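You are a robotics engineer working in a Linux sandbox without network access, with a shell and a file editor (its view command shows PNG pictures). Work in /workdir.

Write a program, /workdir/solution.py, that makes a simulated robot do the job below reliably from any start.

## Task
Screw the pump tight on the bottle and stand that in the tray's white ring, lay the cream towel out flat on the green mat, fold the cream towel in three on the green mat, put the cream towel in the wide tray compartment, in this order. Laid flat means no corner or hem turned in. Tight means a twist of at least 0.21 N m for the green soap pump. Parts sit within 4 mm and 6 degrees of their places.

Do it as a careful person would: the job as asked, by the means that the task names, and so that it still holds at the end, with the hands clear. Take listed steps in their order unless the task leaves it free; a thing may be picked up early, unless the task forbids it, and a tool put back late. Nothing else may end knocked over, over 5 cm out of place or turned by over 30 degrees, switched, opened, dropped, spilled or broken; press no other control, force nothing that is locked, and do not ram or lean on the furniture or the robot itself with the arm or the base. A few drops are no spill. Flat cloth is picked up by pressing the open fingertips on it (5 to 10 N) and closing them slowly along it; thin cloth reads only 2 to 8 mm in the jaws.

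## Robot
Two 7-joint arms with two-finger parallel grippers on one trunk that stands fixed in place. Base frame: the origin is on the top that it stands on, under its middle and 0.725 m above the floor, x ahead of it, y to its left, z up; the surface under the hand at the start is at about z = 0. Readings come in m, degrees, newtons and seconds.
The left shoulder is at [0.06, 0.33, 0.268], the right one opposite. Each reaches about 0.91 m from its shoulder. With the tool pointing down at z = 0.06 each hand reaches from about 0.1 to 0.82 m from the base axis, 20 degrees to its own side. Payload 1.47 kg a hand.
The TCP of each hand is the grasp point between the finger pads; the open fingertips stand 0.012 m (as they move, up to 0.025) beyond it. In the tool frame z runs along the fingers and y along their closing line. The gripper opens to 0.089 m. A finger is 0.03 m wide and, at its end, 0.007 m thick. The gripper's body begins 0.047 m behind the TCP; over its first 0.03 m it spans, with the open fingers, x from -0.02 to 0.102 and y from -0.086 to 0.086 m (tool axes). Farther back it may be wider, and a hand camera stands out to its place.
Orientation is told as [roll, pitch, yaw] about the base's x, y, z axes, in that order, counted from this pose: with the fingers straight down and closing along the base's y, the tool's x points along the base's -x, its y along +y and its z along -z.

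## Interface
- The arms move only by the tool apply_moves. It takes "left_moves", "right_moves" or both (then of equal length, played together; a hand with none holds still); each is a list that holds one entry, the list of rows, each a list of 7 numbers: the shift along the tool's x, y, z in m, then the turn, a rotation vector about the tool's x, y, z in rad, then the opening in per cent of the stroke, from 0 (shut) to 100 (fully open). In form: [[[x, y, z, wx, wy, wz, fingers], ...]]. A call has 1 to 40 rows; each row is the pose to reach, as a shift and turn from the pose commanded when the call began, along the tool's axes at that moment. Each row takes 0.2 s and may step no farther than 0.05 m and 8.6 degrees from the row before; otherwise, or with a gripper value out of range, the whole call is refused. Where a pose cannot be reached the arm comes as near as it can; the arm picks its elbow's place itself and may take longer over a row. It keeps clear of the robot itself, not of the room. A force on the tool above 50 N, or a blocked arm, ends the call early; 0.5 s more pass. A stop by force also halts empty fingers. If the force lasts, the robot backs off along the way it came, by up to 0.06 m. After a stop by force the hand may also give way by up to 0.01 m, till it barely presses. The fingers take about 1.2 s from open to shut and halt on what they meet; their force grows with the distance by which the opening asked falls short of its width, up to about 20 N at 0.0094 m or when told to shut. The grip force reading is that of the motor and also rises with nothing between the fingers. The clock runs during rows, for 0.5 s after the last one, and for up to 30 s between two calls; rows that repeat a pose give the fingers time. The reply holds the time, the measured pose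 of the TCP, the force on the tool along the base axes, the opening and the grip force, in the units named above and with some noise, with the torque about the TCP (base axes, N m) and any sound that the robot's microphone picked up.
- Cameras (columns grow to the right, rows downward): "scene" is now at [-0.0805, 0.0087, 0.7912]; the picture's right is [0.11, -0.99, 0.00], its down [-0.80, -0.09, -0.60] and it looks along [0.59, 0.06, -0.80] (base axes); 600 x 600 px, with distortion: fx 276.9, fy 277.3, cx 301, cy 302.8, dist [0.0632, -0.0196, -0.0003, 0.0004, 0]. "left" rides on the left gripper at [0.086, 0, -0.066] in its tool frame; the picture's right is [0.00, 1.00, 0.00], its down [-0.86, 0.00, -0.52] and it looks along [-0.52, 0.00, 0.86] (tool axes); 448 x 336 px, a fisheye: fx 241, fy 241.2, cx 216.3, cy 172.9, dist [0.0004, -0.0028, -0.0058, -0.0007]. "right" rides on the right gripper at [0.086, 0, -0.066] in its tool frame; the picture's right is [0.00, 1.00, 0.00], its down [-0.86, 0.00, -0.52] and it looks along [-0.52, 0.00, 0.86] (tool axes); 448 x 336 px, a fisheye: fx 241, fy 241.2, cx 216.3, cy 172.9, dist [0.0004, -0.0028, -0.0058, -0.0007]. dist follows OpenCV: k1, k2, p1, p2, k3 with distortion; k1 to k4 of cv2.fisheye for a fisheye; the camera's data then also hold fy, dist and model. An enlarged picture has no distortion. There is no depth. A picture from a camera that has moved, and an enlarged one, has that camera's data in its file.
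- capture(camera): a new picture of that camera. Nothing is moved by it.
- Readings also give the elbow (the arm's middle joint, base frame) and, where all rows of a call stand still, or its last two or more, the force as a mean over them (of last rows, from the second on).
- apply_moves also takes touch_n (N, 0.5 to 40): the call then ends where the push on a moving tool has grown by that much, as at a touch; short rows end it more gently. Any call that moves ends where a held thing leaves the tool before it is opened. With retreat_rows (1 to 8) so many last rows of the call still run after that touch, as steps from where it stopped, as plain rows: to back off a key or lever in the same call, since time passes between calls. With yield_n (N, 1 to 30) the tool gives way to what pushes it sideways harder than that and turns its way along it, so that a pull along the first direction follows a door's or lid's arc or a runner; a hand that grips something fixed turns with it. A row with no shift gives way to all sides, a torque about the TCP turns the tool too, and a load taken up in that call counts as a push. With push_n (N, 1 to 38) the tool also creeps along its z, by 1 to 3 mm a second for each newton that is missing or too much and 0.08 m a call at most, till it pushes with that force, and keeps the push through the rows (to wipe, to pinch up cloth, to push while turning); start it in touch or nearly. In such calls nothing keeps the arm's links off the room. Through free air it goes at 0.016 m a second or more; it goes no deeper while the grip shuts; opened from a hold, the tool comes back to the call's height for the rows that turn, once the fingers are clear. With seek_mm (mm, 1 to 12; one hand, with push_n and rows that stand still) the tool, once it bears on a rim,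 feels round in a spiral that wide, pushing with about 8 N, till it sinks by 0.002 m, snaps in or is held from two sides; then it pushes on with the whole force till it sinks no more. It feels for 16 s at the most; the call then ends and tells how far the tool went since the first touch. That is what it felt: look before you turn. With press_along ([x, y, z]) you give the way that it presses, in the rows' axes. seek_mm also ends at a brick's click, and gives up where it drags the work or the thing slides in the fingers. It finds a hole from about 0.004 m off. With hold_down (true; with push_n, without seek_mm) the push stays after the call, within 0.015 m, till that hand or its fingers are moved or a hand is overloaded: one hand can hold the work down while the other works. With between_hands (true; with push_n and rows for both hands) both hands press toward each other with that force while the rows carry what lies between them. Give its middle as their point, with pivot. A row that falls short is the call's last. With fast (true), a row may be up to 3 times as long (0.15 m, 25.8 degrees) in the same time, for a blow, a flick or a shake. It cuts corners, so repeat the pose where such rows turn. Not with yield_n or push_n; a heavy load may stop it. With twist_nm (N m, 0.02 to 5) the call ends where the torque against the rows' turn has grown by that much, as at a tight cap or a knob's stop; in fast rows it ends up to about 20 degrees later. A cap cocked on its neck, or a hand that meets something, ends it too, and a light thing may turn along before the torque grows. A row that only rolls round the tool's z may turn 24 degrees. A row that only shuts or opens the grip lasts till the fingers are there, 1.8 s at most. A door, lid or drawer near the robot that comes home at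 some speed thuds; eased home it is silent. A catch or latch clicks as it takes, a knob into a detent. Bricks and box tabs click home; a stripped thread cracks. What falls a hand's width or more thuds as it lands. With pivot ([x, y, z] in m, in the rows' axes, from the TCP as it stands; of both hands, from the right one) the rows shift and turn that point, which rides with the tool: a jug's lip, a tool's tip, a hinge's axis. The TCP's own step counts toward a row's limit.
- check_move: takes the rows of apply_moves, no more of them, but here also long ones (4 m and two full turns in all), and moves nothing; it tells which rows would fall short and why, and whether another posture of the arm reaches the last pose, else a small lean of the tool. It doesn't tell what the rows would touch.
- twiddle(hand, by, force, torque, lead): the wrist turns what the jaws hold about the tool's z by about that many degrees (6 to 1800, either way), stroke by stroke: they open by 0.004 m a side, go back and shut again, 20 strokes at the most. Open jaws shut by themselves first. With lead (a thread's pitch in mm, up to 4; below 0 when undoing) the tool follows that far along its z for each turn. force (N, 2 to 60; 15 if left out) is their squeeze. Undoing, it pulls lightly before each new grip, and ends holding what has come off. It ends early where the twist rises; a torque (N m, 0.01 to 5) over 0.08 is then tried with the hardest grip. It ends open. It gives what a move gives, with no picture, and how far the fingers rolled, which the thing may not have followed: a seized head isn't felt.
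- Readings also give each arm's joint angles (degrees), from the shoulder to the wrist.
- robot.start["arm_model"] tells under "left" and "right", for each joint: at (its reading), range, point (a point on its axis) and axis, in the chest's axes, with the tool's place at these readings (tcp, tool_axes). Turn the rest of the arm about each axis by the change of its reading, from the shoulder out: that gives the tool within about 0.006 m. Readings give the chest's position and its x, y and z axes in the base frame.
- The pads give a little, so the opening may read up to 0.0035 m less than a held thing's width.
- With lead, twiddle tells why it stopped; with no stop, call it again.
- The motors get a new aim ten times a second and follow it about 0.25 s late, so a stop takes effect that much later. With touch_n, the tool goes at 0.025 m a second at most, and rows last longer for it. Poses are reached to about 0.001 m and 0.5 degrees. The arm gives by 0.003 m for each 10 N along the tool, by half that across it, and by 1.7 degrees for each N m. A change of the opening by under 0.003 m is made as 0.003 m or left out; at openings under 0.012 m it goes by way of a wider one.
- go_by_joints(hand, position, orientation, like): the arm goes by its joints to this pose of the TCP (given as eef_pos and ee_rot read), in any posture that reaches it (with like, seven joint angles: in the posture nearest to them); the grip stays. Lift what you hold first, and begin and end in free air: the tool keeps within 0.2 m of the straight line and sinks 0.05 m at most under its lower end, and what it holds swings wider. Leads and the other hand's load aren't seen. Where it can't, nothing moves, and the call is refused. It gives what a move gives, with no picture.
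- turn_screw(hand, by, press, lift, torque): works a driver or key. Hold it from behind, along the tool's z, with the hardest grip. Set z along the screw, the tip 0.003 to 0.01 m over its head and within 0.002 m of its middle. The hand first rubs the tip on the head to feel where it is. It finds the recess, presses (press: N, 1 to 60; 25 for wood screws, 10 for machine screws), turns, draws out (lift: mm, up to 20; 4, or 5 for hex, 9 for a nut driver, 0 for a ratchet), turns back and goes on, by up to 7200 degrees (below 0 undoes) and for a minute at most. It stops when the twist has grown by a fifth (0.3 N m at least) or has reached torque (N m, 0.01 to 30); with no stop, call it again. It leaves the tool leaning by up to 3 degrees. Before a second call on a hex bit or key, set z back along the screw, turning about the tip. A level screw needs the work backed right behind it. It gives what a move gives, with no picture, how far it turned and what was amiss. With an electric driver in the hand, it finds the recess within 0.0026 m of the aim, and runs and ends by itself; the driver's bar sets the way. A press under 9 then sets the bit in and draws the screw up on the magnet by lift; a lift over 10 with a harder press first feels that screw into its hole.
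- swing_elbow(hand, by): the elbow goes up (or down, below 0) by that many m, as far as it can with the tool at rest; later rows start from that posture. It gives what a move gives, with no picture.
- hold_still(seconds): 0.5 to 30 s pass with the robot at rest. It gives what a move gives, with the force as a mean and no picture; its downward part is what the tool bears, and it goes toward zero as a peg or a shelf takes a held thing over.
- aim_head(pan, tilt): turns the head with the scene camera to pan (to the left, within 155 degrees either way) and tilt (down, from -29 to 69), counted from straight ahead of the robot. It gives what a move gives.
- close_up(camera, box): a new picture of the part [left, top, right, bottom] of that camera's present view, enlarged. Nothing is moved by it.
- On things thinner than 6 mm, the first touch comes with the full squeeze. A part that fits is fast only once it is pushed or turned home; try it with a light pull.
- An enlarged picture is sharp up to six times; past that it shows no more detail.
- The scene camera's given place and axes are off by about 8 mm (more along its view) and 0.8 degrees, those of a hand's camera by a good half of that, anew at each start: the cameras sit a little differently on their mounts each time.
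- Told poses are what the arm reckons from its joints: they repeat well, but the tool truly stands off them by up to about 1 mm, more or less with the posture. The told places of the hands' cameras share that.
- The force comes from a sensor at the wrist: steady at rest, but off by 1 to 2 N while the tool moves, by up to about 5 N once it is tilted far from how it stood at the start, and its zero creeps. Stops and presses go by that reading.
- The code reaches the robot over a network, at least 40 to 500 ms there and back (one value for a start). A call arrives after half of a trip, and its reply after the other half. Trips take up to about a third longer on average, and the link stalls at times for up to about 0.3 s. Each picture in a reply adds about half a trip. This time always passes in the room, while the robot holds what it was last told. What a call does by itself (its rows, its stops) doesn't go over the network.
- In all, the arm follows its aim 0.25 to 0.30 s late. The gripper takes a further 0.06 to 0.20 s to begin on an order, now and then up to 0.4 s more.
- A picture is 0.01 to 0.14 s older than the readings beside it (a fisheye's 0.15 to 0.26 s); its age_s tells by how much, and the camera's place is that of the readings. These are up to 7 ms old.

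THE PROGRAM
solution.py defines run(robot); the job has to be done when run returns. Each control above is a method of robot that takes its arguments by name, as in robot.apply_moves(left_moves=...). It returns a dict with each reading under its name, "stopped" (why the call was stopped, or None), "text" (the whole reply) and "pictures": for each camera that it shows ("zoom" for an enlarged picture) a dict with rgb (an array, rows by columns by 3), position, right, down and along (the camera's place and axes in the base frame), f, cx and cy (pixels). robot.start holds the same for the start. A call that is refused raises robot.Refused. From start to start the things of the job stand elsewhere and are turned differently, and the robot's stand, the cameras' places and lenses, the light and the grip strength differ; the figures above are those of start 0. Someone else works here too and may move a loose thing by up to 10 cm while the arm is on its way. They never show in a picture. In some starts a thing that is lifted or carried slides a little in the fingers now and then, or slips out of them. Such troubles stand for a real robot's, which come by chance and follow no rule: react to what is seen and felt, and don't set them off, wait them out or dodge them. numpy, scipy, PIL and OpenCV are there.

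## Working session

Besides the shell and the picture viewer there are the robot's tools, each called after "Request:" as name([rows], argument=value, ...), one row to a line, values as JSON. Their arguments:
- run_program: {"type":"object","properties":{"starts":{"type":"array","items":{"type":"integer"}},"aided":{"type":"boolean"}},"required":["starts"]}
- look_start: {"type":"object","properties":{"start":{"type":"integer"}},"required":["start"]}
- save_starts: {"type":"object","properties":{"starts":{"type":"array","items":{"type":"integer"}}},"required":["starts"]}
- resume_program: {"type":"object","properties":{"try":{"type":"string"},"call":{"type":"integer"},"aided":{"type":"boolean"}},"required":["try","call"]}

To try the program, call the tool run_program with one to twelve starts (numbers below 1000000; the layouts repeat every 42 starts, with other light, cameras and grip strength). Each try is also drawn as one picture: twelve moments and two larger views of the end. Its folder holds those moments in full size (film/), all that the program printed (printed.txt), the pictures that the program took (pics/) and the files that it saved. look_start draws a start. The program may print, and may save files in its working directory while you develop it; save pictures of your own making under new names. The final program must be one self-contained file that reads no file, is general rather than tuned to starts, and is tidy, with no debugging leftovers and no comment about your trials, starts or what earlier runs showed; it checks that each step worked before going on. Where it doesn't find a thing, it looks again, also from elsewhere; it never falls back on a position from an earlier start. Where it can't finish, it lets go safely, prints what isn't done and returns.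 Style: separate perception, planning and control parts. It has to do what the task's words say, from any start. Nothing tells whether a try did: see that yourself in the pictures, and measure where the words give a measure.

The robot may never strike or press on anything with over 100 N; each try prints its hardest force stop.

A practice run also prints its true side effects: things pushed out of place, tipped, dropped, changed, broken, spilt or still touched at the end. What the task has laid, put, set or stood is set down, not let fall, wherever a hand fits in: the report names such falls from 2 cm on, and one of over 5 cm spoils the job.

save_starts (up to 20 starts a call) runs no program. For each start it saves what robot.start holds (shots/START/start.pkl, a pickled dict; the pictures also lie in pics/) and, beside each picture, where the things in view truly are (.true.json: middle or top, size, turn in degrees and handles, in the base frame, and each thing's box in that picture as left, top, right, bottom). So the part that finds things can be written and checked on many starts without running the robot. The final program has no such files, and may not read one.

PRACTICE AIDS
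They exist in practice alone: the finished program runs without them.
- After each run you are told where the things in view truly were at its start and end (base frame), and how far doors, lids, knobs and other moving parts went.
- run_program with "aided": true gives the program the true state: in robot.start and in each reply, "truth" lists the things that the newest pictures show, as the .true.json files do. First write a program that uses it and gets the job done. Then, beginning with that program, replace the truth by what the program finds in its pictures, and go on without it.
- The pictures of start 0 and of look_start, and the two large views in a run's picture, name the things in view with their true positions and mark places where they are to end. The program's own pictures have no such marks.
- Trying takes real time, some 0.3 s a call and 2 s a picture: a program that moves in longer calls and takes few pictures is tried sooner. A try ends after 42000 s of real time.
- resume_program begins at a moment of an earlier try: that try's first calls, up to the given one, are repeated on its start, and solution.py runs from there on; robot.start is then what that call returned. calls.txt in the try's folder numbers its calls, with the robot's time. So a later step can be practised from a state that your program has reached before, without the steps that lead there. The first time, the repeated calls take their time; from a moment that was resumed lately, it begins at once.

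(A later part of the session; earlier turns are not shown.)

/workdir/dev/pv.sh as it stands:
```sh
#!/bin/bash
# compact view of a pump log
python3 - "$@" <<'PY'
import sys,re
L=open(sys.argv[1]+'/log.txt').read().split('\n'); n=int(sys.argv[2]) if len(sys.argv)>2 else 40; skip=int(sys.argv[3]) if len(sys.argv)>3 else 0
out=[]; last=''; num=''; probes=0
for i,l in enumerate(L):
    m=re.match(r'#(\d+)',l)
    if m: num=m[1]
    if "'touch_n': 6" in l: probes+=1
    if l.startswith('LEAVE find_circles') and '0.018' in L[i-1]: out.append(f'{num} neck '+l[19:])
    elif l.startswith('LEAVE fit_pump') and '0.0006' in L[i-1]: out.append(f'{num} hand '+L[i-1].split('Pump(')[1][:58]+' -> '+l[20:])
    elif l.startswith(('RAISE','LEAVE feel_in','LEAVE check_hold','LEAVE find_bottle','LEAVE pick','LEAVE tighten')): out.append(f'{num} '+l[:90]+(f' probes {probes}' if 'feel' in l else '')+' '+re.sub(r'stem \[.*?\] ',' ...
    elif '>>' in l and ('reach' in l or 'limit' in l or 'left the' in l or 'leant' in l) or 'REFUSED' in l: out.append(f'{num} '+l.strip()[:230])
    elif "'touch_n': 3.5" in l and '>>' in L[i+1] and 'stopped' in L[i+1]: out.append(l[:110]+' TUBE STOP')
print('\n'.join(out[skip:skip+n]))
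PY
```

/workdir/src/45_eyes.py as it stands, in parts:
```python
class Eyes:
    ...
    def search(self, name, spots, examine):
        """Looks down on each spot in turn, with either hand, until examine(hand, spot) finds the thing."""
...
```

```bash
cd /workdir && for s in 0 11 29 17; do echo "== $s"; dev/pv.sh runs/021_start$s 30 | cut -c1-260; done
```

```text
== 0
39 neck ([ 0.4992 -0.1647  0.005 ],0.8654)
42 neck ([ 0.5005 -0.1629  0.005 ],0.8137)
42 LEAVE find_bottle None TRUE collar [ 0.6286 -0.1612  0.02  ] tilt 90 yaw -6.0 | bottle [0.5, -0.164, 0.051] 0 77.0
53 LEAVE pick right TRUE collar [ 0.6297 -0.1613  0.188 ] tilt 97 yaw -8.0 | bottle [0.5, -0.164, 0.051] 0 77.0
57 hand c=[ 0.5    -0.1659  0.205 ],stem=[-0.0054  0.0054  1.    ] -> c=[ 0.5012 -0.168   0.2078],stem=[-0.0367  0.1236  0.9917],noz=23,m=0.89)
57 hand c=[ 0.5012 -0.168   0.2078],stem=[-0.0367  0.1236  0.9917] -> c=[ 0.5013 -0.168   0.2076],stem=[-0.0393  0.1272  0.9911],noz=23,m=0.89)
57 LEAVE check_hold . TRUE collar [ 0.503 -0.173  0.209] tilt 9 yaw 28.0 | bottle [0.5, -0.164, 0.051] 0 77.0
59 hand c=[ 0.5054 -0.1815  0.2045],stem=[0.0043 0.002  1.    ],no -> c=[ 0.5061 -0.1812  0.2039],stem=[-0.0022  0.0183  0.9998],noz=24,m=0.86)
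59 hand c=[ 0.5061 -0.1812  0.2039],stem=[-0.0022  0.0183  0.9998] -> c=[ 0.5061 -0.1811  0.2037],stem=[-0.0069  0.0244  0.9997],noz=23,m=0.86)
59 LEAVE check_hold . TRUE collar [ 0.506 -0.182  0.206] tilt 1 yaw 29.0 | bottle [0.5, -0.164, 0.051] 0 77.0
60 neck ([ 0.5006 -0.1641  0.005 ],0.9304)
64 LEAVE feel_in False probes 1 TRUE collar [ 0.5   -0.164  0.099] tilt 1 yaw 28.0 | bottle [0.5, -0.164, 0.051] 1 78.0
66 hand c=[ 0.4998 -0.1634  0.0975],stem=[-0.0002  0.0009  1.    ] -> c=[ 0.5002 -0.1626  0.0956],stem=[-0.0139  0.0508  0.9986],noz=22,m=0.82)
66 hand c=[ 0.5002 -0.1626  0.0956],stem=[-0.0139  0.0508  0.9986] -> c=[ 0.5002 -0.1626  0.0955],stem=[-0.0157  0.0523  0.9985],noz=22,m=0.82)
66 LEAVE check_hold . TRUE collar [ 0.5   -0.164  0.099] tilt 1 yaw 28.0 | bottle [0.5, -0.164, 0.051] 0 78.0
75 LEAVE feel_in False probes 8 TRUE collar [ 0.498 -0.166  0.099] tilt 1 yaw 28.0 | bottle [0.498, -0.167, 0.051] 1 75.0
77 hand c=[ 0.4981 -0.1644  0.0954],stem=[-0.0002  0.0059  1.    ] -> c=[ 0.4988 -0.1643  0.0959],stem=[-0.0103  0.0438  0.999 ],noz=21,m=0.84)
77 hand c=[ 0.4988 -0.1643  0.0959],stem=[-0.0103  0.0438  0.999 ] -> c=[ 0.4989 -0.1643  0.0959],stem=[-0.0131  0.0461  0.9988],noz=21,m=0.84)
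77 LEAVE check_hold . TRUE collar [ 0.498 -0.166  0.099] tilt 1 yaw 28.0 | bottle [0.498, -0.166, 0.051] 1 75.0
78 LEAVE feel_in False probes 0 TRUE collar [ 0.504 -0.163  0.099] tilt 1 yaw 28.0 | bottle [0.504, -0.163, 0.051] 1 75.0
80 hand c=[ 0.5039 -0.1618  0.0958],stem=[-0.0034 -0.0021  1.    ] -> c=[ 0.5044 -0.1621  0.096 ],stem=[-0.0081  0.0157  0.9998],noz=22,m=0.86)
80 hand c=[ 0.5044 -0.1621  0.096 ],stem=[-0.0081  0.0157  0.9998] -> c=[ 0.5046 -0.1621  0.0961],stem=[-0.0109  0.0148  0.9998],noz=21,m=0.86)
80 LEAVE check_hold . TRUE collar [ 0.504 -0.163  0.099] tilt 1 yaw 28.0 | bottle [0.504, -0.163, 0.051] 1 75.0
87 neck ([ 0.3922 -0.0562  0.    ],-0.005159)
94 neck ([ 0.4479 -0.0619  0.005 ],0.2838)
107 #107 go_by_joints REFUSED it found no way there; nothing moved
111 neck ([ 0.8714 -0.0872  0.    ],-0.005224)
112 #112 go_by_joints REFUSED it found no way there; nothing moved
120 neck ([ 0.5619 -0.0934  0.005 ],-0.009056)
135 neck ([ 0.6871 -0.1757  0.005 ],0.001304)
== 11
40 neck ([ 0.1905 -0.0649  0.005 ],0.8415)
43 neck ([ 0.1929 -0.0637  0.005 ],0.6634)
43 LEAVE find_bottle None TRUE collar [0.18   0.0642 0.02  ] tilt 90 yaw 88.0 | bottle [0.191, -0.063, 0.051] 0 171.0
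54 LEAVE pick right TRUE collar [0.1781 0.0654 0.19  ] tilt 98 yaw 86.0 | bottle [0.191, -0.063, 0.051] 0 171.0
59 hand c=[ 0.1964 -0.064   0.2051],stem=[-0.0003  0.0018  1.    ] -> c=[ 0.1988 -0.0638  0.2068],stem=[-0.1516  0.003   0.9884],noz=99,m=0.89)
59 hand c=[ 0.1988 -0.0638  0.2068],stem=[-0.1516  0.003   0.9884] -> c=[ 0.1989 -0.0638  0.2069],stem=[-0.1536  0.0031  0.9881],noz=99,m=0.90)
59 LEAVE check_hold . TRUE collar [ 0.203 -0.064  0.21 ] tilt 9 yaw 103.0 | bottle [0.191, -0.063, 0.051] 0 171.0
61 hand c=[ 0.2157 -0.0647  0.2044],stem=[ 0.0046 -0.0006  1.    ] -> c=[ 0.2155 -0.0643  0.204 ],stem=[-0.01   -0.002   0.9999],noz=98,m=0.89)
61 hand c=[ 0.2155 -0.0643  0.204 ],stem=[-0.01   -0.002   0.9999] -> c=[ 0.2155 -0.0642  0.2041],stem=[-0.009  -0.0021  1.    ],noz=98,m=0.89)
61 LEAVE check_hold . TRUE collar [ 0.215 -0.064  0.208] tilt 0 yaw 103.0 | bottle [0.191, -0.063, 0.051] 0 171.0
62 neck ([ 0.1928 -0.0631  0.005 ],0.372)
66 LEAVE feel_in True probes 1 TRUE collar [ 0.192 -0.064  0.106] tilt 1 yaw 102.0 | bottle [0.191, -0.063, 0.051] 0 171.0
68 hand c=[ 0.1923 -0.0645  0.1025],stem=[-0.0005 -0.0003  1.    ] -> c=[ 0.1922 -0.0639  0.102 ],stem=[-0.0096 -0.0013  1.    ],noz=98,m=0.88)
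68 hand c=[ 0.1922 -0.0639  0.102 ],stem=[-0.0096 -0.0013  1.    ] -> c=[ 0.1921 -0.0639  0.1018],stem=[-0.0111 -0.0036  0.9999],noz=98,m=0.88)
68 LEAVE check_hold . TRUE collar [ 0.192 -0.064  0.106] tilt 1 yaw 102.0 | bottle [0.191, -0.063, 0.051] 0 171.0
75 hand c=[ 0.2718 -0.042   0.241 ],stem=[-0.003  -0.0009  1.    ] -> c=[ 0.2727 -0.0424  0.2413],stem=[-0.0018 -0.0118  0.9999],noz=34,m=0.87)
75 hand c=[ 0.2727 -0.0424  0.2413],stem=[-0.0018 -0.0118  0.9999] -> c=[ 0.2729 -0.0424  0.2415],stem=[-0.0038 -0.0169  0.9998],noz=34,m=0.88)
75 LEAVE check_hold . TRUE collar [ 0.272 -0.041  0.244] tilt 1 yaw 38.0 | bottle [0.192, -0.064, 0.051] 1 169.0
79 RAISE hand_over Mishap('the bottle did not come along') 
105 neck ([ 0.1906 -0.0649  0.005 ],0.9082)
108 neck ([ 0.1933 -0.0634  0.005 ],0.6757)
108 LEAVE find_bottle None TRUE collar [0.1904 0.0953 0.02  ] tilt 90 yaw 81.0 | bottle [0.192, -0.063, 0.051] 0 169.0
120 LEAVE pick right TRUE collar [0.1905 0.0969 0.187 ] tilt 90 yaw 80.0 | bottle [0.192, -0.063, 0.051] 0 169.0
124 hand c=[ 0.1975 -0.0659  0.2052],stem=[-0.0039 -0.0047  1.    ] -> c=[ 0.1988 -0.0656  0.2054],stem=[-0.0323 -0.0004  0.9995],noz=89,m=0.90)
124 hand c=[ 0.1988 -0.0656  0.2054],stem=[-0.0323 -0.0004  0.9995] -> c=[ 0.1988 -0.0655  0.2056],stem=[-0.0312  0.0001  0.9995],noz=90,m=0.91)
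124 LEAVE check_hold . TRUE collar [ 0.198 -0.066  0.208] tilt 2 yaw 95.0 | bottle [0.192, -0.063, 0.051] 0 169.0
125 neck ([ 0.1934 -0.0634  0.005 ],0.3756)
129 LEAVE feel_in True probes 1 TRUE collar [ 0.192 -0.063  0.099] tilt 1 yaw 95.0 | bottle [0.192, -0.063, 0.051] 1 170.0
131 hand c=[ 0.192  -0.0635  0.0968],stem=[-0.0008 -0.0002  1.    ] -> c=[ 0.1931 -0.0633  0.0969],stem=[-0.0209  0.0051  0.9998],noz=90,m=0.90)
131 hand c=[ 0.1931 -0.0633  0.0969],stem=[-0.0209  0.0051  0.9998] -> c=[ 0.1931 -0.0633  0.0969],stem=[-0.0238  0.0058  0.9997],noz=90,m=0.90)
== 29
39 neck ([ 0.3534 -0.57    0.005 ],1.02)
42 neck ([ 0.3522 -0.5684  0.005 ],0.8665)
42 LEAVE find_bottle None TRUE collar [ 0.3271 -0.4444  0.02  ] tilt 90 yaw 94.0 | bottle [0.354, -0.57, 0.051] 0 178.0
53 LEAVE pick right TRUE collar [ 0.3271 -0.442   0.187 ] tilt 89 yaw 95.0 | bottle [0.354, -0.57, 0.051] 0 178.0
57 hand c=[ 0.3643 -0.5475  0.2048],stem=[-0.0018 -0.002   1.    ] -> c=[ 0.3641 -0.5447  0.204 ],stem=[ 0.0018 -0.0003  1.    ],noz=164,m=0.93)
57 hand c=[ 0.3641 -0.5447  0.204 ],stem=[ 0.0018 -0.0003  1.    ] -> c=[ 0.364  -0.5447  0.2039],stem=[ 0.0024 -0.004   1.    ],noz=164,m=0.93)
57 LEAVE check_hold . TRUE collar [ 0.366 -0.545  0.206] tilt 1 yaw 172.0 | bottle [0.354, -0.57, 0.051] 0 178.0
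59 hand c=[ 0.3668 -0.5461  0.2049],stem=[-0.0001 -0.0004  1.    ] -> c=[ 0.3652 -0.5449  0.2051],stem=[-0.0004 -0.0016  1.    ],noz=165,m=0.91)
59 hand c=[ 0.3652 -0.5449  0.2051],stem=[-0.0004 -0.0016  1.    ] -> c=[ 0.365  -0.5448  0.205 ],stem=[ 0.0028 -0.0057  1.    ],noz=165,m=0.91)
59 LEAVE check_hold . TRUE collar [ 0.367 -0.545  0.207] tilt 1 yaw 172.0 | bottle [0.354, -0.57, 0.051] 0 178.0
60 neck ([ 0.3528 -0.5684  0.005 ],0.4663)
64 LEAVE feel_in True probes 1 TRUE collar [ 0.353 -0.568  0.106] tilt 1 yaw 172.0 | bottle [0.354, -0.57, 0.051] 0 178.0
66 hand c=[ 0.3531 -0.5691  0.1033],stem=[0.0024 0.0004 1.    ],no -> c=[ 0.3519 -0.5682  0.1033],stem=[0.0034 0.0002 1.    ],noz=165,m=0.91)
66 hand c=[ 0.3519 -0.5682  0.1033],stem=[0.0034 0.0002 1.    ],no -> c=[ 0.3518 -0.5681  0.1033],stem=[ 0.0037 -0.0022  1.    ],noz=165,m=0.91)
66 LEAVE check_hold . TRUE collar [ 0.353 -0.568  0.106] tilt 1 yaw 172.0 | bottle [0.354, -0.57, 0.051] 0 177.0
72 hand c=[ 0.376  -0.3704  0.2417],stem=[ 0.0011 -0.0005  1.    ] -> c=[ 0.3751 -0.3693  0.242 ],stem=[ 0.0027 -0.0014  1.    ],noz=134,m=0.91)
72 hand c=[ 0.3751 -0.3693  0.242 ],stem=[ 0.0027 -0.0014  1.    ] -> c=[ 0.3749 -0.3692  0.2419],stem=[ 0.0037 -0.0035  1.    ],noz=134,m=0.91)
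72 LEAVE check_hold . TRUE collar [ 0.377 -0.37   0.244] tilt 1 yaw 142.0 | bottle [0.354, -0.57, 0.051] 0 176.0
76 RAISE hand_over Mishap('the bottle did not come along') 
99 neck ([ 0.3515 -0.5689  0.005 ],0.8395)
102 neck ([ 0.3533 -0.5695  0.005 ],1.079)
102 LEAVE find_bottle None TRUE collar [ 0.3642 -0.4259  0.02  ] tilt 89 yaw -137.0 | bottle [0.354, -0.57, 0.051] 0 176.0
113 LEAVE pick right TRUE collar [ 0.3606 -0.4255  0.185 ] tilt 90 yaw -136.0 | bottle [0.354, -0.57, 0.051] 0 176.0
117 hand c=[ 0.353  -0.5645  0.2051],stem=[ 0.0014 -0.0007  1.    ] -> c=[ 0.3518 -0.563   0.2064],stem=[0.0023 0.0055 1.    ],noz=-180,m=0.91)
117 hand c=[ 0.3518 -0.563   0.2064],stem=[0.0023 0.0055 1.    ],no -> c=[ 0.3516 -0.5631  0.2062],stem=[ 0.0011 -0.0011  1.    ],noz=-180,m=0.91)
117 LEAVE check_hold . TRUE collar [ 0.353 -0.564  0.208] tilt 0 yaw -172.0 | bottle [0.354, -0.57, 0.051] 0 176.0
118 neck ([ 0.3528 -0.5678  0.005 ],0.7025)
125 LEAVE feel_in True probes 4 TRUE collar [ 0.354 -0.569  0.099] tilt 0 yaw -172.0 | bottle [0.354, -0.569, 0.051] 0 177.0
127 hand c=[ 0.3538 -0.569   0.0965],stem=[ 0.0016 -0.0046  1.    ] -> c=[ 0.3525 -0.568   0.0973],stem=[-0.0016 -0.006   1.    ],noz=-179,m=0.90)
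127 hand c=[ 0.3525 -0.568   0.0973],stem=[-0.0016 -0.006   1.    ] -> c=[ 0.3524 -0.5681  0.0971],stem=[-0.0029 -0.009   1.    ],noz=-180,m=0.90)
== 17
40 neck ([ 0.5019 -0.2199  0.005 ],0.8221)
43 neck ([ 0.5004 -0.2164  0.005 ],0.8071)
43 LEAVE find_bottle None TRUE collar [ 0.3764 -0.1899  0.02  ] tilt 90 yaw 160.0 | bottle [0.502, -0.217, 0.051] 0 -116.0
54 LEAVE pick right TRUE collar [ 0.3729 -0.1921  0.191 ] tilt 99 yaw 161.0 | bottle [0.502, -0.217, 0.051] 0 -116.0
58 hand c=[ 0.4977 -0.2161  0.2043],stem=[0.0015 0.0008 1.    ],no -> c=[ 0.4947 -0.2162  0.208 ],stem=[ 0.1025 -0.0639  0.9927],noz=-114,m=0.90)
58 hand c=[ 0.4947 -0.2162  0.208 ],stem=[ 0.1025 -0.0639  0.9927] -> c=[ 0.4939 -0.2164  0.2076],stem=[ 0.1371 -0.0742  0.9878],noz=-115,m=0.91)
58 LEAVE check_hold . TRUE collar [ 0.49  -0.214  0.211] tilt 10 yaw -111.0 | bottle [0.502, -0.217, 0.051] 0 -116.0
60 hand c=[ 0.4812 -0.2053  0.2053],stem=[-0.0026 -0.0035  1.    ] -> c=[ 0.4797 -0.207   0.206 ],stem=[-0.0106  0.0106  0.9999],noz=-115,m=0.91)
60 hand c=[ 0.4797 -0.207   0.206 ],stem=[-0.0106  0.0106  0.9999] -> c=[ 0.4795 -0.2073  0.2058],stem=[-0.0011  0.0152  0.9999],noz=-116,m=0.92)
60 LEAVE check_hold . TRUE collar [ 0.481 -0.207  0.208] tilt 3 yaw -111.0 | bottle [0.502, -0.217, 0.051] 0 -116.0
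61 neck ([ 0.4989 -0.2184  0.005 ],0.5875)
72 LEAVE feel_in False probes 8 TRUE collar [ 0.499 -0.218  0.106] tilt 3 yaw -111.0 | bottle [0.503, -0.218, 0.051] 0 -117.0
74 hand c=[ 0.499  -0.217   0.1037],stem=[0.0067 0.0002 1.    ],no -> c=[ 0.498  -0.2189  0.1041],stem=[0.0082 0.0064 0.9999],noz=-116,m=0.93)
74 hand c=[ 0.498  -0.2189  0.1041],stem=[0.0082 0.0064 0.9999],no -> c=[ 0.498  -0.2192  0.1039],stem=[0.014  0.0125 0.9998],noz=-116,m=0.93)
74 LEAVE check_hold . TRUE collar [ 0.499 -0.218  0.106] tilt 2 yaw -111.0 | bottle [0.502, -0.218, 0.051] 0 -117.0
83 LEAVE feel_in False probes 8 TRUE collar [ 0.503 -0.22   0.106] tilt 2 yaw -111.0 | bottle [0.502, -0.218, 0.051] 0 -116.0
85 hand c=[ 0.5034 -0.2189  0.1037],stem=[0.0055 0.0015 1.    ],no -> c=[ 0.5022 -0.2208  0.1034],stem=[0.0103 0.0063 0.9999],noz=-116,m=0.93)
85 hand c=[ 0.5022 -0.2208  0.1034],stem=[0.0103 0.0063 0.9999],no -> c=[ 0.5021 -0.221   0.1033],stem=[0.017  0.0106 0.9998],noz=-116,m=0.93)
85 LEAVE check_hold . TRUE collar [ 0.503 -0.22   0.106] tilt 2 yaw -111.0 | bottle [0.502, -0.218, 0.051] 0 -116.0
88 LEAVE feel_in True probes 2 TRUE collar [ 0.502 -0.216  0.106] tilt 2 yaw -111.0 | bottle [0.502, -0.218, 0.051] 0 -115.0
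90 hand c=[ 0.5016 -0.2151  0.1033],stem=[0.0041 0.0006 1.    ],no -> c=[ 0.5004 -0.2171  0.1034],stem=[0.0016 0.0078 1.    ],noz=-115,m=0.93)
90 hand c=[ 0.5004 -0.2171  0.1034],stem=[0.0016 0.0078 1.    ],no -> c=[ 0.5001 -0.2172  0.1035],stem=[0.006  0.0141 0.9999],noz=-116,m=0.93)
90 LEAVE check_hold . TRUE collar [ 0.501 -0.216  0.106] tilt 2 yaw -111.0 | bottle [0.502, -0.218, 0.051] 0 -115.0
96 hand c=[ 0.5011 -0.215   0.2391],stem=[-0.0058  0.0021  1.    ] -> c=[ 0.5    -0.2169  0.2394],stem=[-0.0104  0.0097  0.9999],noz=-110,m=0.92)
96 hand c=[ 0.5    -0.2169  0.2394],stem=[-0.0104  0.0097  0.9999] -> c=[ 0.4998 -0.2171  0.2394],stem=[-0.0071  0.0145  0.9999],noz=-111,m=0.92)
96 LEAVE check_hold . TRUE collar [ 0.501 -0.216  0.241] tilt 2 yaw -105.0 | bottle [0.502, -0.219, 0.051] 0 -119.0
100 RAISE hand_over Mishap('the bottle did not come along') 
123 neck ([ 0.4997 -0.2201  0.005 ],0.8903)
126 neck ([ 0.5033 -0.2188  0.005 ],0.8481)
126 LEAVE find_bottle None TRUE collar [ 0.3612 -0.1747  0.02  ] tilt 90 yaw -159.0 | bottle [0.502, -0.219, 0.051] 0 -119.0
```

```bash
cd /workdir && f(){ awk -v a="#$2 " -v b="#$3 " 'index($0,a)==1{p=1} index($0,b)==1{p=0} p' runs/021_start$1/log.txt | grep -v "fit_pump\|find_circles\|TRUE\|close_up" | cut -c1-215; }; echo 11; f 11 62 71; echo 11b; f 11 125 134; echo 0; f 0 60 72; echo 17; f 17 61 67;  f 17 84 93
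```

```text
11
#63 apply  t=96.9/354 r p=[0.2051,-0.0643,0.2098] r=[0.2,79.2,0.3] F=[-2.5,0.3,-0.5] T=[0.0,0.0,0.05] g=0.0284/27.6
#64 apply {'touch_n': 3.5} t=101.4/377 r p=[0.2048,-0.0637,0.1181] r=[0.1,79.2,0.3] F=[-2.7,0.1,-0.4] T=[0.01,-0.03,0.02] g=0.0284/27.7
ENTER seat (right,[..])
ENTER feel_in (right,[..],[ 0.1917 -0.0643  0.104 ],[0.    0.004 0.   ],0.001,())
#65 apply {'touch_n': 3.0} t=103.0/385 r p=[0.2044,-0.0597,0.1141] r=[0.5,79.9,0.6] F=[-2.4,-0.4,0.6] T=[-0.02,0.05,0.02] g=0.0284/28.1
      >> ["stopped in row 5 (right hand): the force on the tool changed by as much as was asked; the commanded pose now lies on the row's line, as far along as the tool got"]
#66 apply {'touch_n': 6.0} t=105.2/396 r p=[0.2056,-0.0646,0.1067] r=[0.2,79.4,-0.3] F=[-2.2,0.1,0.8] T=[0.03,0.0,0.0] g=0.0284/27.8
      >> ["stopped in row 8 (right hand): the force on the tool changed by as much as was asked; the commanded pose now lies on the row's line, as far along as the tool got"]
LEAVE feel_in True
#67 apply  t=106.0/400 r p=[0.2055,-0.0646,0.1067] r=[0.1,79.4,-0.4] F=[-2.3,0.1,0.4] T=[0.02,-0.01,0.01] g=0.0284/27.7
ENTER check_hold (right)
LEAVE check_hold .
LEAVE seat True
#69 apply  t=109.1/419 r p=[0.2039,-0.0715,0.1053] r=[0.7,79.6,-29.3] F=[-1.3,0.5,0.2] T=[-0.02,-0.07,-0.03] g=0.0284/28.1
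LEAVE insert None
ENTER hand_over (right)
#70 apply  t=114.7/450 r p=[0.2778,-0.0544,0.2457] r=[1.0,79.7,-63.8] F=[0.1,0.8,0.4] T=[-0.08,-0.03,0.06] g=0.0284/27.4
11b
#126 apply  t=199.5/766 r p=[0.2047,-0.0677,0.2121] r=[0.4,71.1,-14.6] F=[-1.4,0.0,0.1] T=[0.01,-0.09,-0.05] g=0.0288/27.8
#127 apply {'touch_n': 3.5} t=203.9/782 r p=[0.205,-0.0671,0.1212] r=[1.5,70.9,-13.6] F=[-1.8,-0.3,0.3] T=[0.01,-0.14,-0.11] g=0.0288/27.9
ENTER seat (right,[..])
ENTER feel_in (right,[..],[ 0.1919 -0.0641  0.104 ],[0.001  0.0039 0.    ],0.001,())
#128 apply {'touch_n': 3.0} t=206.0/789 r p=[0.206,-0.0642,0.1108] r=[1.3,71.0,-13.8] F=[-1.3,-0.4,1.6] T=[-0.02,-0.11,-0.04] g=0.0288/27.9
      >> ["stopped in row 7 (right hand): the force on the tool changed by as much as was asked; the commanded pose now lies on the row's line, as far along as the tool got"]
#129 apply {'touch_n': 6.0} t=208.0/796 r p=[0.2048,-0.067,0.1037] r=[1.2,70.9,-13.8] F=[-1.2,-0.5,2.1] T=[-0.03,-0.09,-0.05] g=0.0288/27.6
      >> ["stopped in row 7 (right hand): the force on the tool changed by as much as was asked; the commanded pose now lies on the row's line, as far along as the tool got"]
LEAVE feel_in True
#130 apply  t=208.9/800 r p=[0.2049,-0.067,0.1037] r=[1.2,71.0,-13.9] F=[-1.4,-0.5,1.8] T=[-0.02,-0.1,-0.07] g=0.0288/28.2
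ENTER check_hold (right)
LEAVE check_hold .
LEAVE seat True
#132 apply  t=212.0/814 r p=[0.2017,-0.0729,0.1033] r=[0.9,71.7,-44.0] F=[-0.6,0.6,1.2] T=[-0.06,-0.08,-0.02] g=0.0288/27.8
LEAVE insert None
ENTER hand_over (right)
#133 apply  t=216.0/832 r p=[0.2058,-0.0666,0.2467] r=[0.8,71.7,-9.3] F=[-1.7,0.1,-0.3] T=[0.0,-0.08,-0.03] g=0.0288/27.3
0
#61 apply  t=95.8/375 r p=[0.5029,-0.1777,0.2095] r=[1.3,78.0,-73.9] F=[-2.5,-1.4,-1.8] T=[0.28,-0.02,-0.41] g=0.0289/19.7
#62 apply {'touch_n': 3.5} t=100.4/394 r p=[0.504,-0.1775,0.118] r=[-0.9,78.2,-76.1] F=[-2.4,-1.3,-1.5] T=[0.23,-0.03,-0.4] g=0.0289/19.7
ENTER seat (right,[..])
ENTER feel_in (right,[..],[ 0.4998 -0.1638  0.104 ],[ 0.0039  0.001  -0.    ],0.001,())
#63 apply {'touch_n': 3.0} t=102.2/401 r p=[0.5073,-0.1761,0.115] r=[-1.3,77.7,-75.9] F=[-2.7,-1.5,-1.0] T=[0.23,-0.03,-0.42] g=0.0289/19.6
      >> ["stopped in row 5 (right hand): the force on the tool changed by as much as was asked; the commanded pose now lies on the row's line, as far along as the tool got"]
#64 apply {'touch_n': 6.0} t=104.6/414 r p=[0.5033,-0.1772,0.1015] r=[-0.1,77.8,-75.2] F=[-3.1,-2.3,3.3] T=[0.25,0.17,-0.34] g=0.0289/19.4
LEAVE feel_in False
#65 apply  t=105.5/418 r p=[0.5034,-0.177,0.1015] r=[-0.2,77.8,-75.3] F=[-3.1,-2.1,3.7] T=[0.24,0.16,-0.35] g=0.0289/19.8
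ENTER check_hold (right)
LEAVE check_hold .
ENTER feel_in (right,[..],[ 0.4998 -0.1638  0.104 ],[ 0.0039  0.001  -0.    ],0.001,())
#67 apply {'touch_n': 3.0} t=109.7/440 r p=[0.5079,-0.1772,0.1013] r=[0.9,81.0,-74.1] F=[-2.4,-1.2,-1.0] T=[0.27,0.01,-0.39] g=0.0289/19.9
      >> ["stopped in row 12 (right hand): the force on the tool changed by as much as was asked; the commanded pose now lies on the row's line, as far along as the tool got"]
#68 apply {'touch_n': 6.0} t=111.7/451 r p=[0.5031,-0.1788,0.1011] r=[0.6,81.0,-74.5] F=[-2.3,-1.5,-1.2] T=[0.24,-0.01,-0.39] g=0.0285/19.8
      >> ["stopped in row 6 (right hand): the force on the tool changed by as much as was asked; the commanded pose now lies on the row's line, as far along as the tool got"]
#69 apply {'touch_n': 6.0} t=113.6/460 r p=[0.5043,-0.1772,0.1008] r=[0.7,81.0,-74.3] F=[-2.7,-1.2,-1.3] T=[0.28,0.01,-0.42] g=0.0285/19.9
      >> ["stopped in row 5 (right hand): the force on the tool changed by as much as was asked; the commanded pose now lies on the row's line, as far along as the tool got"]
#70 apply {'touch_n': 6.0} t=115.4/470 r p=[0.5044,-0.1797,0.1006] r=[-2.5,80.5,-77.5] F=[-2.7,-1.3,-0.9] T=[0.22,0.0,-0.39] g=0.0285/19.8
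      >> ["stopped in row 5 (right hand): the force on the tool changed by as much as was asked; the commanded pose now lies on the row's line, as far along as the tool got"]
#71 apply {'touch_n': 6.0} t=117.2/479 r p=[0.5032,-0.1762,0.1004] r=[1.0,81.0,-74.1] F=[-2.4,-1.4,-2.0] T=[0.29,0.0,-0.4] g=0.0285/20.1
      >> ["stopped in row 6 (right hand): the force on the tool changed by as much as was asked; the commanded pose now lies on the row's line, as far along as the tool got"]
17
#62 apply  t=106.3/332 r p=[0.4896,-0.2119,0.2072] r=[1.1,79.0,151.0] F=[-2.4,1.7,-0.3] T=[-0.09,-0.09,-0.06] g=0.0293/27.8
#63 apply {'touch_n': 3.5} t=111.0/352 r p=[0.4905,-0.2121,0.1156] r=[1.3,79.0,151.3] F=[-2.2,1.5,-0.4] T=[-0.09,-0.11,-0.04] g=0.0293/28.1
ENTER seat (right,[..])
ENTER feel_in (right,[..],[ 0.5011 -0.2181  0.104 ],[-0.002  -0.0035  0.    ],0.001,())
#64 apply {'touch_n': 3.0} t=113.2/361 r p=[0.4889,-0.2153,0.1068] r=[1.7,79.8,151.6] F=[-1.8,2.0,0.8] T=[-0.05,-0.09,-0.07] g=0.0293/27.8
      >> ["stopped in row 7 (right hand): the force on the tool changed by as much as was asked; the commanded pose now lies on the row's line, as far along as the tool got"]
#65 apply {'touch_n': 6.0} t=115.2/372 r p=[0.4896,-0.2108,0.1057] r=[0.4,79.1,150.3] F=[-1.9,1.5,0.5] T=[-0.1,-0.15,-0.08] g=0.0288/27.8
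      >> ["stopped in row 6 (right hand): the force on the tool changed by as much as was asked; the commanded pose now lies on the row's line, as far along as the tool got"]
#66 apply {'touch_n': 6.0} t=117.3/383 r p=[0.4904,-0.2127,0.1062] r=[3.4,78.9,153.4] F=[-2.2,2.1,0.9] T=[-0.08,-0.16,-0.08] g=0.0288/28.2
      >> ["stopped in row 7 (right hand): the force on the tool changed by as much as was asked; the commanded pose now lies on the row's line, as far along as the tool got"]
#84 apply  t=153.4/551 r p=[0.4923,-0.2124,0.1056] r=[2.7,78.9,152.6] F=[-2.3,1.5,-0.4] T=[-0.07,-0.1,-0.06] g=0.0288/27.7
ENTER check_hold (right)
LEAVE check_hold .
ENTER feel_in (right,[..],[ 0.5011 -0.2181  0.104 ],[-0.002  -0.0035  0.    ],0.001,([-0.0005  0.0009 -0.0013],[ 0.0003 -0.001  -0.0008],[ 0.001   0.0004 -0.0016],[-0.0012 -0.0003 -0.0014],[-0.0005 -0.0016 -0.0014],
#86 apply {'touch_n': 3.0} t=156.7/569 r p=[0.4876,-0.2149,0.114] r=[2.0,79.3,152.0] F=[-2.3,1.6,-0.5] T=[-0.09,-0.12,-0.06] g=0.0288/27.5
      >> ["stopped in row 7 (right hand): the force on the tool changed by as much as was asked; the commanded pose now lies on the row's line, as far along as the tool got"]
#87 apply {'touch_n': 6.0} t=158.3/576 r p=[0.4887,-0.2147,0.1171] r=[1.5,79.6,151.4] F=[-2.3,1.4,0.1] T=[-0.05,-0.09,-0.02] g=0.0288/28.1
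      >> ["stopped in row 4 (right hand): the force on the tool changed by as much as was asked; the commanded pose now lies on the row's line, as far along as the tool got"]
#88 apply {'touch_n': 6.0} t=160.8/584 r p=[0.4912,-0.2086,0.1054] r=[2.3,79.1,152.2] F=[-2.5,1.9,0.1] T=[-0.09,-0.1,-0.07] g=0.0288/27.4
      >> ["stopped in row 8 (right hand): the force on the tool changed by as much as was asked; the commanded pose now lies on the row's line, as far along as the tool got"]
LEAVE feel_in True
#89 apply  t=161.9/589 r p=[0.4905,-0.2086,0.1054] r=[2.3,79.1,152.2] F=[-2.2,1.5,0.0] T=[-0.08,-0.11,-0.05] g=0.0288/28.7
ENTER check_hold (right)
LEAVE check_hold .
LEAVE seat True
#91 apply  t=165.5/609 r p=[0.4961,-0.2047,0.1057] r=[1.7,78.8,121.7] F=[-1.5,0.8,4.0] T=[-0.09,-0.1,0.25] g=0.0288/27.9
LEAVE insert None
ENTER hand_over (right)
#92 apply  t=173.6/652 r p=[0.4893,-0.2096,0.2409] r=[1.5,79.4,156.8] F=[-2.1,1.5,-0.9] T=[-0.1,-0.16,-0.1] g=0.0288/27.9
```

```bash
cd /workdir && for s in 0 11 12 29 35 43 52 63 80 17 28 38; do echo -n "$s: "; python3 - runs/021_start$s/log.txt <<'E'
import sys,re
L=open(sys.argv[1]).read().split('\n'); o=[]
for i,l in enumerate(L):
    if l.startswith('LEAVE fit_pump') and '0.0006' in L[i-1]:
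        m=re.search(r'Pump\(c=\[(.*?)\]',L[i-1]); z=float(m[1].split()[2]); z2=float(re.search(r'c=\[(.*?)\]',l)[1].split()[2])
        if z<0.12 and not L[i-2].startswith('LEAVE fit'):
            t=next(x for x in L[i:i+8] if 'TRUE' in x); o.append(f"{z:.4f}/{z2:.4f}/{re.search(r'collar .(.*?)]',t)[1].split()[2]}")
print(' '.join(o))
E
done; f(){ awk -v a="#$2 " -v b="#$3 " 'index($0,a)==1{p=1} index($0,b)==1{p=0} p' runs/021_start$1/log.txt | grep -v "fit_pump\|find_circles\|close_up" | cut -c1-250; }; echo 12; f 12 52 99; echo 38; f 38 68 99
```

```text
0: 0.0975/0.0956/0.099 0.0954/0.0959/0.099 0.0958/0.0960/0.099
11: 0.1025/0.1020/0.106 0.0968/0.0969/0.099
12: 
29: 0.1033/0.1033/0.106 0.0965/0.0973/0.099
35: 43: 0.0961/0.0957/0.099
52: 0.0971/0.0977/0.099
63: 0.1039/0.1041/0.106 0.0971/0.0970/0.099
80: 0.0988/0.0977/0.099
17: 0.1037/0.1041/0.106 0.1037/0.1034/0.106 0.1033/0.1034/0.106 0.1034/0.1033/0.106 0.1041/0.1037/0.107 0.0961/0.0963/0.099
28: 0.0973/0.0975/0.099
38: 0.0962/0.0968/0.099
12
#52 apply {'touch_n': 6} t=77.1/270 r p=[0.2334,-0.2963,0.0321] r=[-0.2,14.5,13.1] F=[0.0,0.1,-0.3] T=[-0.02,0.0,-0.01] g=0.0529/0.1
#53 apply  t=79.1/280 r p=[0.2337,-0.2966,0.0338] r=[0.0,14.4,13.2] F=[-0.9,-0.4,5.3] T=[-0.02,-0.03,-0.02] g=0.0291/25.0
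#54 apply  t=81.2/289 r p=[0.2327,-0.2961,0.1987] r=[0.0,14.5,13.2] F=[-0.1,0.1,-0.4] T=[-0.04,-0.01,-0.01] g=0.0291/25.2
LEAVE pick right
    TRUE collar [ 0.2262 -0.2978  0.187 ] stem [-0.9659 -0.2588  0.    ] tilt 92 yaw 105.0 | bottle [0.283, -0.415, 0.051] 0 -169.0
ENTER insert (right)
RAISE insert Mishap('the right arm finds no way')
ENTER put_back ()
#55 apply  t=83.8/297 l p=[0.4962,0.33,0.74] r=[-0.1,71.8,179.7] F=[0.1,-1.3,0.7] T=[0.04,0.08,0.2] g=0.0888/0.1
RAISE put_back Mishap('the right arm finds no way')
Traceback (most recent call last):
  File "solution.py", line 1582, in run
    return self.attempt()
           ~~~~~~~~~~~~^^
  File "solution.py", line 1625, in attempt
    self.insert(hand)
    ~~~~~~~~~~~^^^^^^
  File "solution.py", line 2250, in g
    try: r=f(*a,**k)
           ~^^^^^^^^
  File "solution.py", line 1775, in insert
    plan = self.aim_at_neck(hand)
  File "solution.py", line 1739, in aim_at_neck
    plan = rig.begin(hand, self.planner.one(hand, scripts, rig.joints(), costs, ignore=["bottle"]))
  File "solution.py", line 1391, in begin
    raise Mishap(f"the {hand} arm finds no way")
<run_path>.Mishap: the right arm finds no way

During handling of the above exception, another exception occurred:

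Traceback (most recent call last):
  File "solution.py", line 2286, in run
    D.run(); surveyed(spy,eyes); print('pump done',rig.reply['clock'],spy.n)
    ~~~~~^^
  File "solution.py", line 1585, in run
    self.put_back()
    ~~~~~~~~~~~~~^^
  File "solution.py", line 2250, in g
    try: r=f(*a,**k)
           ~^^^^^^^^
  File "solution.py", line 1605, in put_back
    plan = rig.begin(hand, self.planner.one(hand, scripts, rig.joints()))
  File "solution.py", line 1391, in begin
    raise Mishap(f"the {hand} arm finds no way")
<run_path>.Mishap: the right arm finds no way

38
#68 go_by  t=114.1/455 r p=[0.5318,-0.1346,0.3231] r=[-29.9,-9.0,165.5] F=[0.0,0.1,0.2] T=[-0.04,0.0,0.0] g=0.0888/0.1
#69 go_by  t=116.5/466 r p=[0.3453,0.0201,0.1838] r=[-56.7,-89.8,-168.6] F=[-0.2,0.1,0.1] T=[-0.01,-0.02,-0.01] g=0.0888/0.1
#70 check_move every row is in reach
ENTER check_hold (left)
LEAVE check_hold .
    TRUE collar [0.275 0.09  0.242] stem [0. 0. 1.] tilt 1 yaw 5.0 | bottle [0.275, 0.09, 0.195] 1 55.0
#72 apply  t=118.4/477 l p=[0.2709,0.0773,0.2466] r=[-0.6,71.4,-105.6] F=[0.0,-0.7,-0.1] T=[0.02,0.04,-0.1] g=0.0288/25.7
#73 apply  t=120.2/485 r p=[0.2774,0.0876,0.1845] r=[133.2,-89.9,2.1] F=[0.0,0.0,-0.1] T=[0.01,0.01,0.0] g=0.0888/0.0
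#74 apply  t=123.4/500 r p=[0.2773,0.0878,0.1844] r=[134.7,-89.9,0.5] F=[0.8,0.3,0.0] T=[0.01,0.01,0.05] g=0.0473/23.8
#75 apply  t=125.5/513 l p=[0.2708,0.0775,0.2463] r=[0.1,71.5,-104.9] F=[-0.3,-1.1,-0.2] T=[0.1,0.01,-0.14] g=0.0888/0.1
#76 apply  t=128.4/526 l p=[0.2565,0.0209,0.2464] r=[-1.2,71.4,-106.1] F=[-0.2,-1.3,0.3] T=[0.04,0.04,-0.12] g=0.0888/0.0
      >> ['left hand out of reach, approached as far as the arm can: row 3 (row 3: the arm would meet the other arm; short by 0.012 m and 0.0 degrees)']
RAISE hand_over Mishap('a pose was out of reach')
ENTER put_back ()
#77 apply  t=131.1/538 l p=[0.2565,0.0209,0.2465] r=[-1.3,71.3,-106.2] F=[-0.4,-1.1,-0.1] T=[0.09,0.02,-0.14] g=0.0888/0.1
RAISE put_back Mishap('the right arm finds no way')
Traceback (most recent call last):
  File "solution.py", line 1582, in run
    return self.attempt()
           ~~~~~~~~~~~~^^
  File "solution.py", line 1626, in attempt
    pump = self.hand_over(hand)
  File "solution.py", line 2250, in g
    try: r=f(*a,**k)
           ~^^^^^^^^
  File "solution.py", line 1814, in hand_over
    rig.carry(hand, mine[3], step=0.025)
    ~~~~~~~~~^^^^^^^^^^^^^^^^^^^^^^^^^^^
  File "solution.py", line 1345, in carry
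    raise Mishap(self.stopped() or "a pose was out of reach")
<run_path>.Mishap: a pose was out of reach

During handling of the above exception, another exception occurred:

Traceback (most recent call last):
  File "solution.py", line 2286, in run
    D.run(); surveyed(spy,eyes); print('pump done',rig.reply['clock'],spy.n)
    ~~~~~^^
  File "solution.py", line 1585, in run
    self.put_back()
    ~~~~~~~~~~~~~^^
  File "solution.py", line 2250, in g
    try: r=f(*a,**k)
           ~^^^^^^^^
  File "solution.py", line 1605, in put_back
    plan = rig.begin(hand, self.planner.one(hand, scripts, rig.joints()))
  File "solution.py", line 1391, in begin
    raise Mishap(f"the {hand} arm finds no way")
<run_path>.Mishap: the right arm finds no way
Traceback (most recent call last):
  File "<stdin>", line 7, in <module>
StopIteration
```

```bash
cd /workdir && f(){ awk -v a="#$2 " -v b="#$3 " 'index($0,a)==1{p=1} index($0,b)==1{p=0} p' runs/021_start$1/log.txt | grep -v "fit_pump\|find_circles\|close_up" | cut -c1-250; }; echo 52; f 52 96 199; dev/pv.sh runs/021_start35 60 | grep -v " hand " | cut -c1-200;  dev/pv.sh runs/021_start52 60 | grep -v " hand " | cut -c1-200
```

```text
52
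#96 apply  t=157.0/651 l p=[0.5008,0.0477,0.2461] r=[0.1,70.7,164.7] F=[-0.1,0.2,-0.4] T=[-0.03,-0.06,-0.02] g=0.0889/0.1
LEAVE hand_over Pump(c=[0.5823 0.0258 0.2399],stem=[0. 0. 1.],noz=-90,m=0.00)
    TRUE collar [0.581 0.027 0.241] stem [0. 0. 1.] tilt 0 yaw -85.0 | bottle [0.581, 0.027, 0.193] 0 -129.0
ENTER take_from_above (left,Pump(c=[0.5823 0.0258 0.2399],stem=[0. 0. 1.],noz=-90,m=0.00))
#97 go_by  t=159.2/661 l p=[0.6643,0.1258,0.401] r=[52.2,40.2,-87.3] F=[-0.1,0.3,-0.3] T=[0.0,-0.04,-0.04] g=0.0889/0.0
#98 go_by  t=161.6/670 l p=[0.582,0.0252,0.3554] r=[-0.1,0.2,-90.3] F=[0.1,0.1,-0.3] T=[-0.03,0.01,0.0] g=0.0889/0.1
#99 check_move left hand would fall short: row 3 (row 3: joint 7 at its end (1 is at the shoulder); short by 0.0 m and 90.0 degrees; another posture of the arm reaches the last pose)
#100 go_by  t=162.8/676 l p=[0.5823,0.0258,0.3552] r=[0.0,0.2,-90.3] F=[-0.2,0.1,0.0] T=[-0.02,-0.03,-0.01] g=0.0889/0.0
#101 check_move left hand would fall short: row 3 (row 3: joint 7 at its end (1 is at the shoulder); short by 0.0 m and 90.0 degrees; another posture of the arm reaches the last pose)
#102 go_by  t=164.9/689 l p=[0.5822,0.0257,0.3555] r=[-0.1,-0.2,-90.3] F=[0.1,0.4,-0.4] T=[-0.06,0.0,0.0] g=0.0889/0.0
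#103 check_move left hand would fall short: row 3 (row 3: joint 7 at its end (1 is at the shoulder); short by 0.0 m and 90.0 degrees; another posture of the arm reaches the last pose)
RAISE take_from_above Mishap('the left arm finds no way')
ENTER put_back ()
#104 apply  t=167.9/702 l p=[0.582,0.026,0.356] r=[-0.2,-0.1,-90.3] F=[0.0,-0.1,-0.3] T=[0.0,-0.01,0.0] g=0.0889/0.1
#105 go_by  t=171.3/718 l p=[0.4959,0.3299,0.7404] r=[-0.9,72.0,179.0] F=[-0.2,0.3,-0.4] T=[-0.03,-0.06,-0.04] g=0.0889/0.0
RAISE put_back Mishap('the right arm finds no way')
Traceback (most recent call last):
  File "solution.py", line 1582, in run
    return self.attempt()
           ~~~~~~~~~~~~^^
  File "solution.py", line 1627, in attempt
    self.take_from_above(hand, pump)
    ~~~~~~~~~~~~~~~~~~~~^^^^^^^^^^^^
  File "solution.py", line 2250, in g
    try: r=f(*a,**k)
           ~^^^^^^^^
  File "solution.py", line 1826, in take_from_above
    plan = rig.begin(hand, self.planner.one(hand, screw_scripts(pump), rig.joints(), ignore=["bottle"]))
  File "solution.py", line 1391, in begin
    raise Mishap(f"the {hand} arm finds no way")
<run_path>.Mishap: the left arm finds no way

During handling of the above exception, another exception occurred:

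Traceback (most recent call last):
  File "solution.py", line 2286, in run
    D.run(); surveyed(spy,eyes); print('pump done',rig.reply['clock'],spy.n)
    ~~~~~^^
  File "solution.py", line 1585, in run
    self.put_back()
    ~~~~~~~~~~~~~^^
  File "solution.py", line 2250, in g
    try: r=f(*a,**k)
           ~^^^^^^^^
  File "solution.py", line 1605, in put_back
    plan = rig.begin(hand, self.planner.one(hand, scripts, rig.joints()))
  File "solution.py", line 1391, in begin
    raise Mishap(f"the {hand} arm finds no way")
<run_path>.Mishap: the right arm finds no way

39 neck ([0.4886 0.0027 0.005 ],0.8504)
42 neck ([0.4893 0.0069 0.005 ],0.911)
42 LEAVE find_bottle None TRUE collar [0.6153 0.0026 0.02  ] tilt 90 yaw -9.0 | bottle [0.487, 0.006, 0.051] 0 74.0
45 #45 go_by_joints REFUSED it found no way there; nothing moved
56 LEAVE pick left TRUE collar [0.6169 0.0045 0.186 ] tilt 96 yaw -10.0 | bottle [0.487, 0.006, 0.051] 0 74.0
60 LEAVE check_hold . TRUE collar [ 0.479 -0.001  0.21 ] tilt 11 yaw -48.0 | bottle [0.487, 0.006, 0.051] 0 74.0
62 LEAVE check_hold . TRUE collar [ 0.467 -0.011  0.208] tilt 0 yaw -48.0 | bottle [0.487, 0.006, 0.051] 0 74.0
63 neck ([0.4867 0.0057 0.005 ],0.7148)
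66 LEAVE feel_in False probes 0 TRUE collar [0.49  0.001 0.115] tilt 1 yaw -48.0 | bottle [0.488, 0.005, 0.052] 2 75.0
68 LEAVE check_hold . TRUE collar [0.49  0.    0.116] tilt 0 yaw -48.0 | bottle [0.488, 0.004, 0.052] 2 74.0
76 neck ([0.4863 0.0036 0.005 ],0.8818)
79 neck ([0.4857 0.0052 0.005 ],0.7538)
80 LEAVE find_bottle None TRUE collar [0.5161 0.0504 0.202 ] tilt 67 yaw 154.0 | bottle [0.487, 0.005, 0.051] 0 75.0
84 LEAVE check_hold . TRUE collar [0.485 0.034 0.205] tilt 4 yaw -168.0 | bottle [0.487, 0.005, 0.051] 0 75.0
85 neck ([0.4869 0.0038 0.005 ],0.3773)
88 LEAVE feel_in False probes 0 TRUE collar [0.482 0.007 0.115] tilt 2 yaw -168.0 | bottle [0.486, 0.006, 0.052] 1 74.0
90 LEAVE check_hold . TRUE collar [0.481 0.007 0.115] tilt 2 yaw -168.0 | bottle [0.486, 0.005, 0.052] 2 74.0
98 neck ([ 0.4115 -0.2018  0.    ],0.02778)
105 neck ([0.488  0.0033 0.005 ],0.8265)
108 neck ([0.489  0.0072 0.005 ],0.9487)
109 LEAVE find_bottle None TRUE collar [0.502 0.331 0.739] tilt 12 yaw -78.0 | bottle [0.487, 0.006, 0.051] 0 74.0
113 LEAVE check_hold . TRUE collar [ 0.458 -0.013  0.205] tilt 7 yaw -49.0 | bottle [0.487, 0.006, 0.051] 0 74.0
115 LEAVE check_hold . TRUE collar [ 0.446 -0.021  0.208] tilt 0 yaw -49.0 | bottle [0.487, 0.006, 0.051] 0 74.0
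116 neck ([0.4868 0.006  0.005 ],0.544)
#118 apply {'touch_n': 3.5} t=170.8/747 l p=[0.4764,-0.002,0.118] r=[-43.6,89.1,166.3] F=[-0.2,0.1,0.8] T=[-0. TUBE STOP
119 RAISE insert Mishap('the pump does not go into the bottle') 
141 neck ([0.4885 0.0026 0.005 ],0.8537)
144 neck ([0.4893 0.007  0.005 ],0.9128)
144 LEAVE find_bottle None TRUE collar [ 0.6335 -0.0143  0.02  ] tilt 90 yaw 29.0 | bottle [0.487, 0.006, 0.051] 0 74.0
155 LEAVE pick right TRUE collar [ 0.635  -0.0136  0.181 ] tilt 89 yaw 30.0 | bottle [0.487, 0.006, 0.051] 0 74.0
159 LEAVE check_hold . TRUE collar [0.49  0.001 0.21 ] tilt 0 yaw 34.0 | bottle [0.487, 0.006, 0.051] 0 74.0
161 LEAVE check_hold . TRUE collar [0.491 0.    0.208] tilt 1 yaw 34.0 | bottle [0.487, 0.006, 0.051] 0 74.0
162 neck ([0.4908 0.0037 0.005 ],0.5914)
167 LEAVE feel_in True probes 2 TRUE collar [0.488 0.006 0.099] tilt 0 yaw 33.0 | bottle [0.488, 0.007, 0.051] 0 72.0
169 LEAVE check_hold . TRUE collar [0.488 0.007 0.099] tilt 0 yaw 33.0 | bottle [0.488, 0.007, 0.051] 0 72.0
175 LEAVE check_hold . TRUE collar [0.489 0.007 0.243] tilt 1 yaw 4.0 | bottle [0.489, 0.007, 0.195] 1 44.0
213 LEAVE tighten None TRUE collar [0.489 0.009 0.236] tilt 1 yaw -174.0 | bottle [0.489, 0.009, 0.195] 1 43.0
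41 neck ([0.5823 0.0241 0.005 ],0.797)
44 neck ([0.5841 0.0268 0.005 ],0.4023)
44 LEAVE find_bottle None TRUE collar [0.4546 0.0171 0.02  ] tilt 90 yaw 176.0 | bottle [0.583, 0.026, 0.051] 0 -100.0
56 LEAVE pick left TRUE collar [0.4542 0.019  0.184 ] tilt 90 yaw 177.0 | bottle [0.583, 0.026, 0.051] 0 -100.0
60 LEAVE check_hold . TRUE collar [0.58  0.03  0.208] tilt 1 yaw -130.0 | bottle [0.583, 0.026, 0.051] 0 -100.0
61 neck ([0.5823 0.028  0.005 ],0.07651)
69 neck ([0.5824 0.024  0.005 ],0.804)
72 neck ([0.5832 0.0271 0.005 ],0.4128)
73 LEAVE find_bottle None TRUE collar [0.511 0.33  0.736] tilt 1 yaw -70.0 | bottle [0.583, 0.026, 0.051] 0 -100.0
77 LEAVE check_hold . TRUE collar [0.577 0.025 0.207] tilt 1 yaw -55.0 | bottle [0.583, 0.026, 0.051] 0 -100.0
78 neck ([0.5808 0.0245 0.005 ],0.1293)
82 LEAVE feel_in True probes 1 TRUE collar [0.583 0.025 0.099] tilt 0 yaw -55.0 | bottle [0.583, 0.025, 0.051] 0 -99.0
84 LEAVE check_hold . TRUE collar [0.583 0.025 0.099] tilt 0 yaw -55.0 | bottle [0.583, 0.025, 0.051] 0 -99.0
91 LEAVE check_hold . TRUE collar [0.583 0.024 0.24 ] tilt 0 yaw -85.0 | bottle [0.583, 0.024, 0.193] 0 -129.0
103 RAISE take_from_above Mishap('the left arm finds no way') 
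105 RAISE put_back Mishap('the right arm finds no way') 
```

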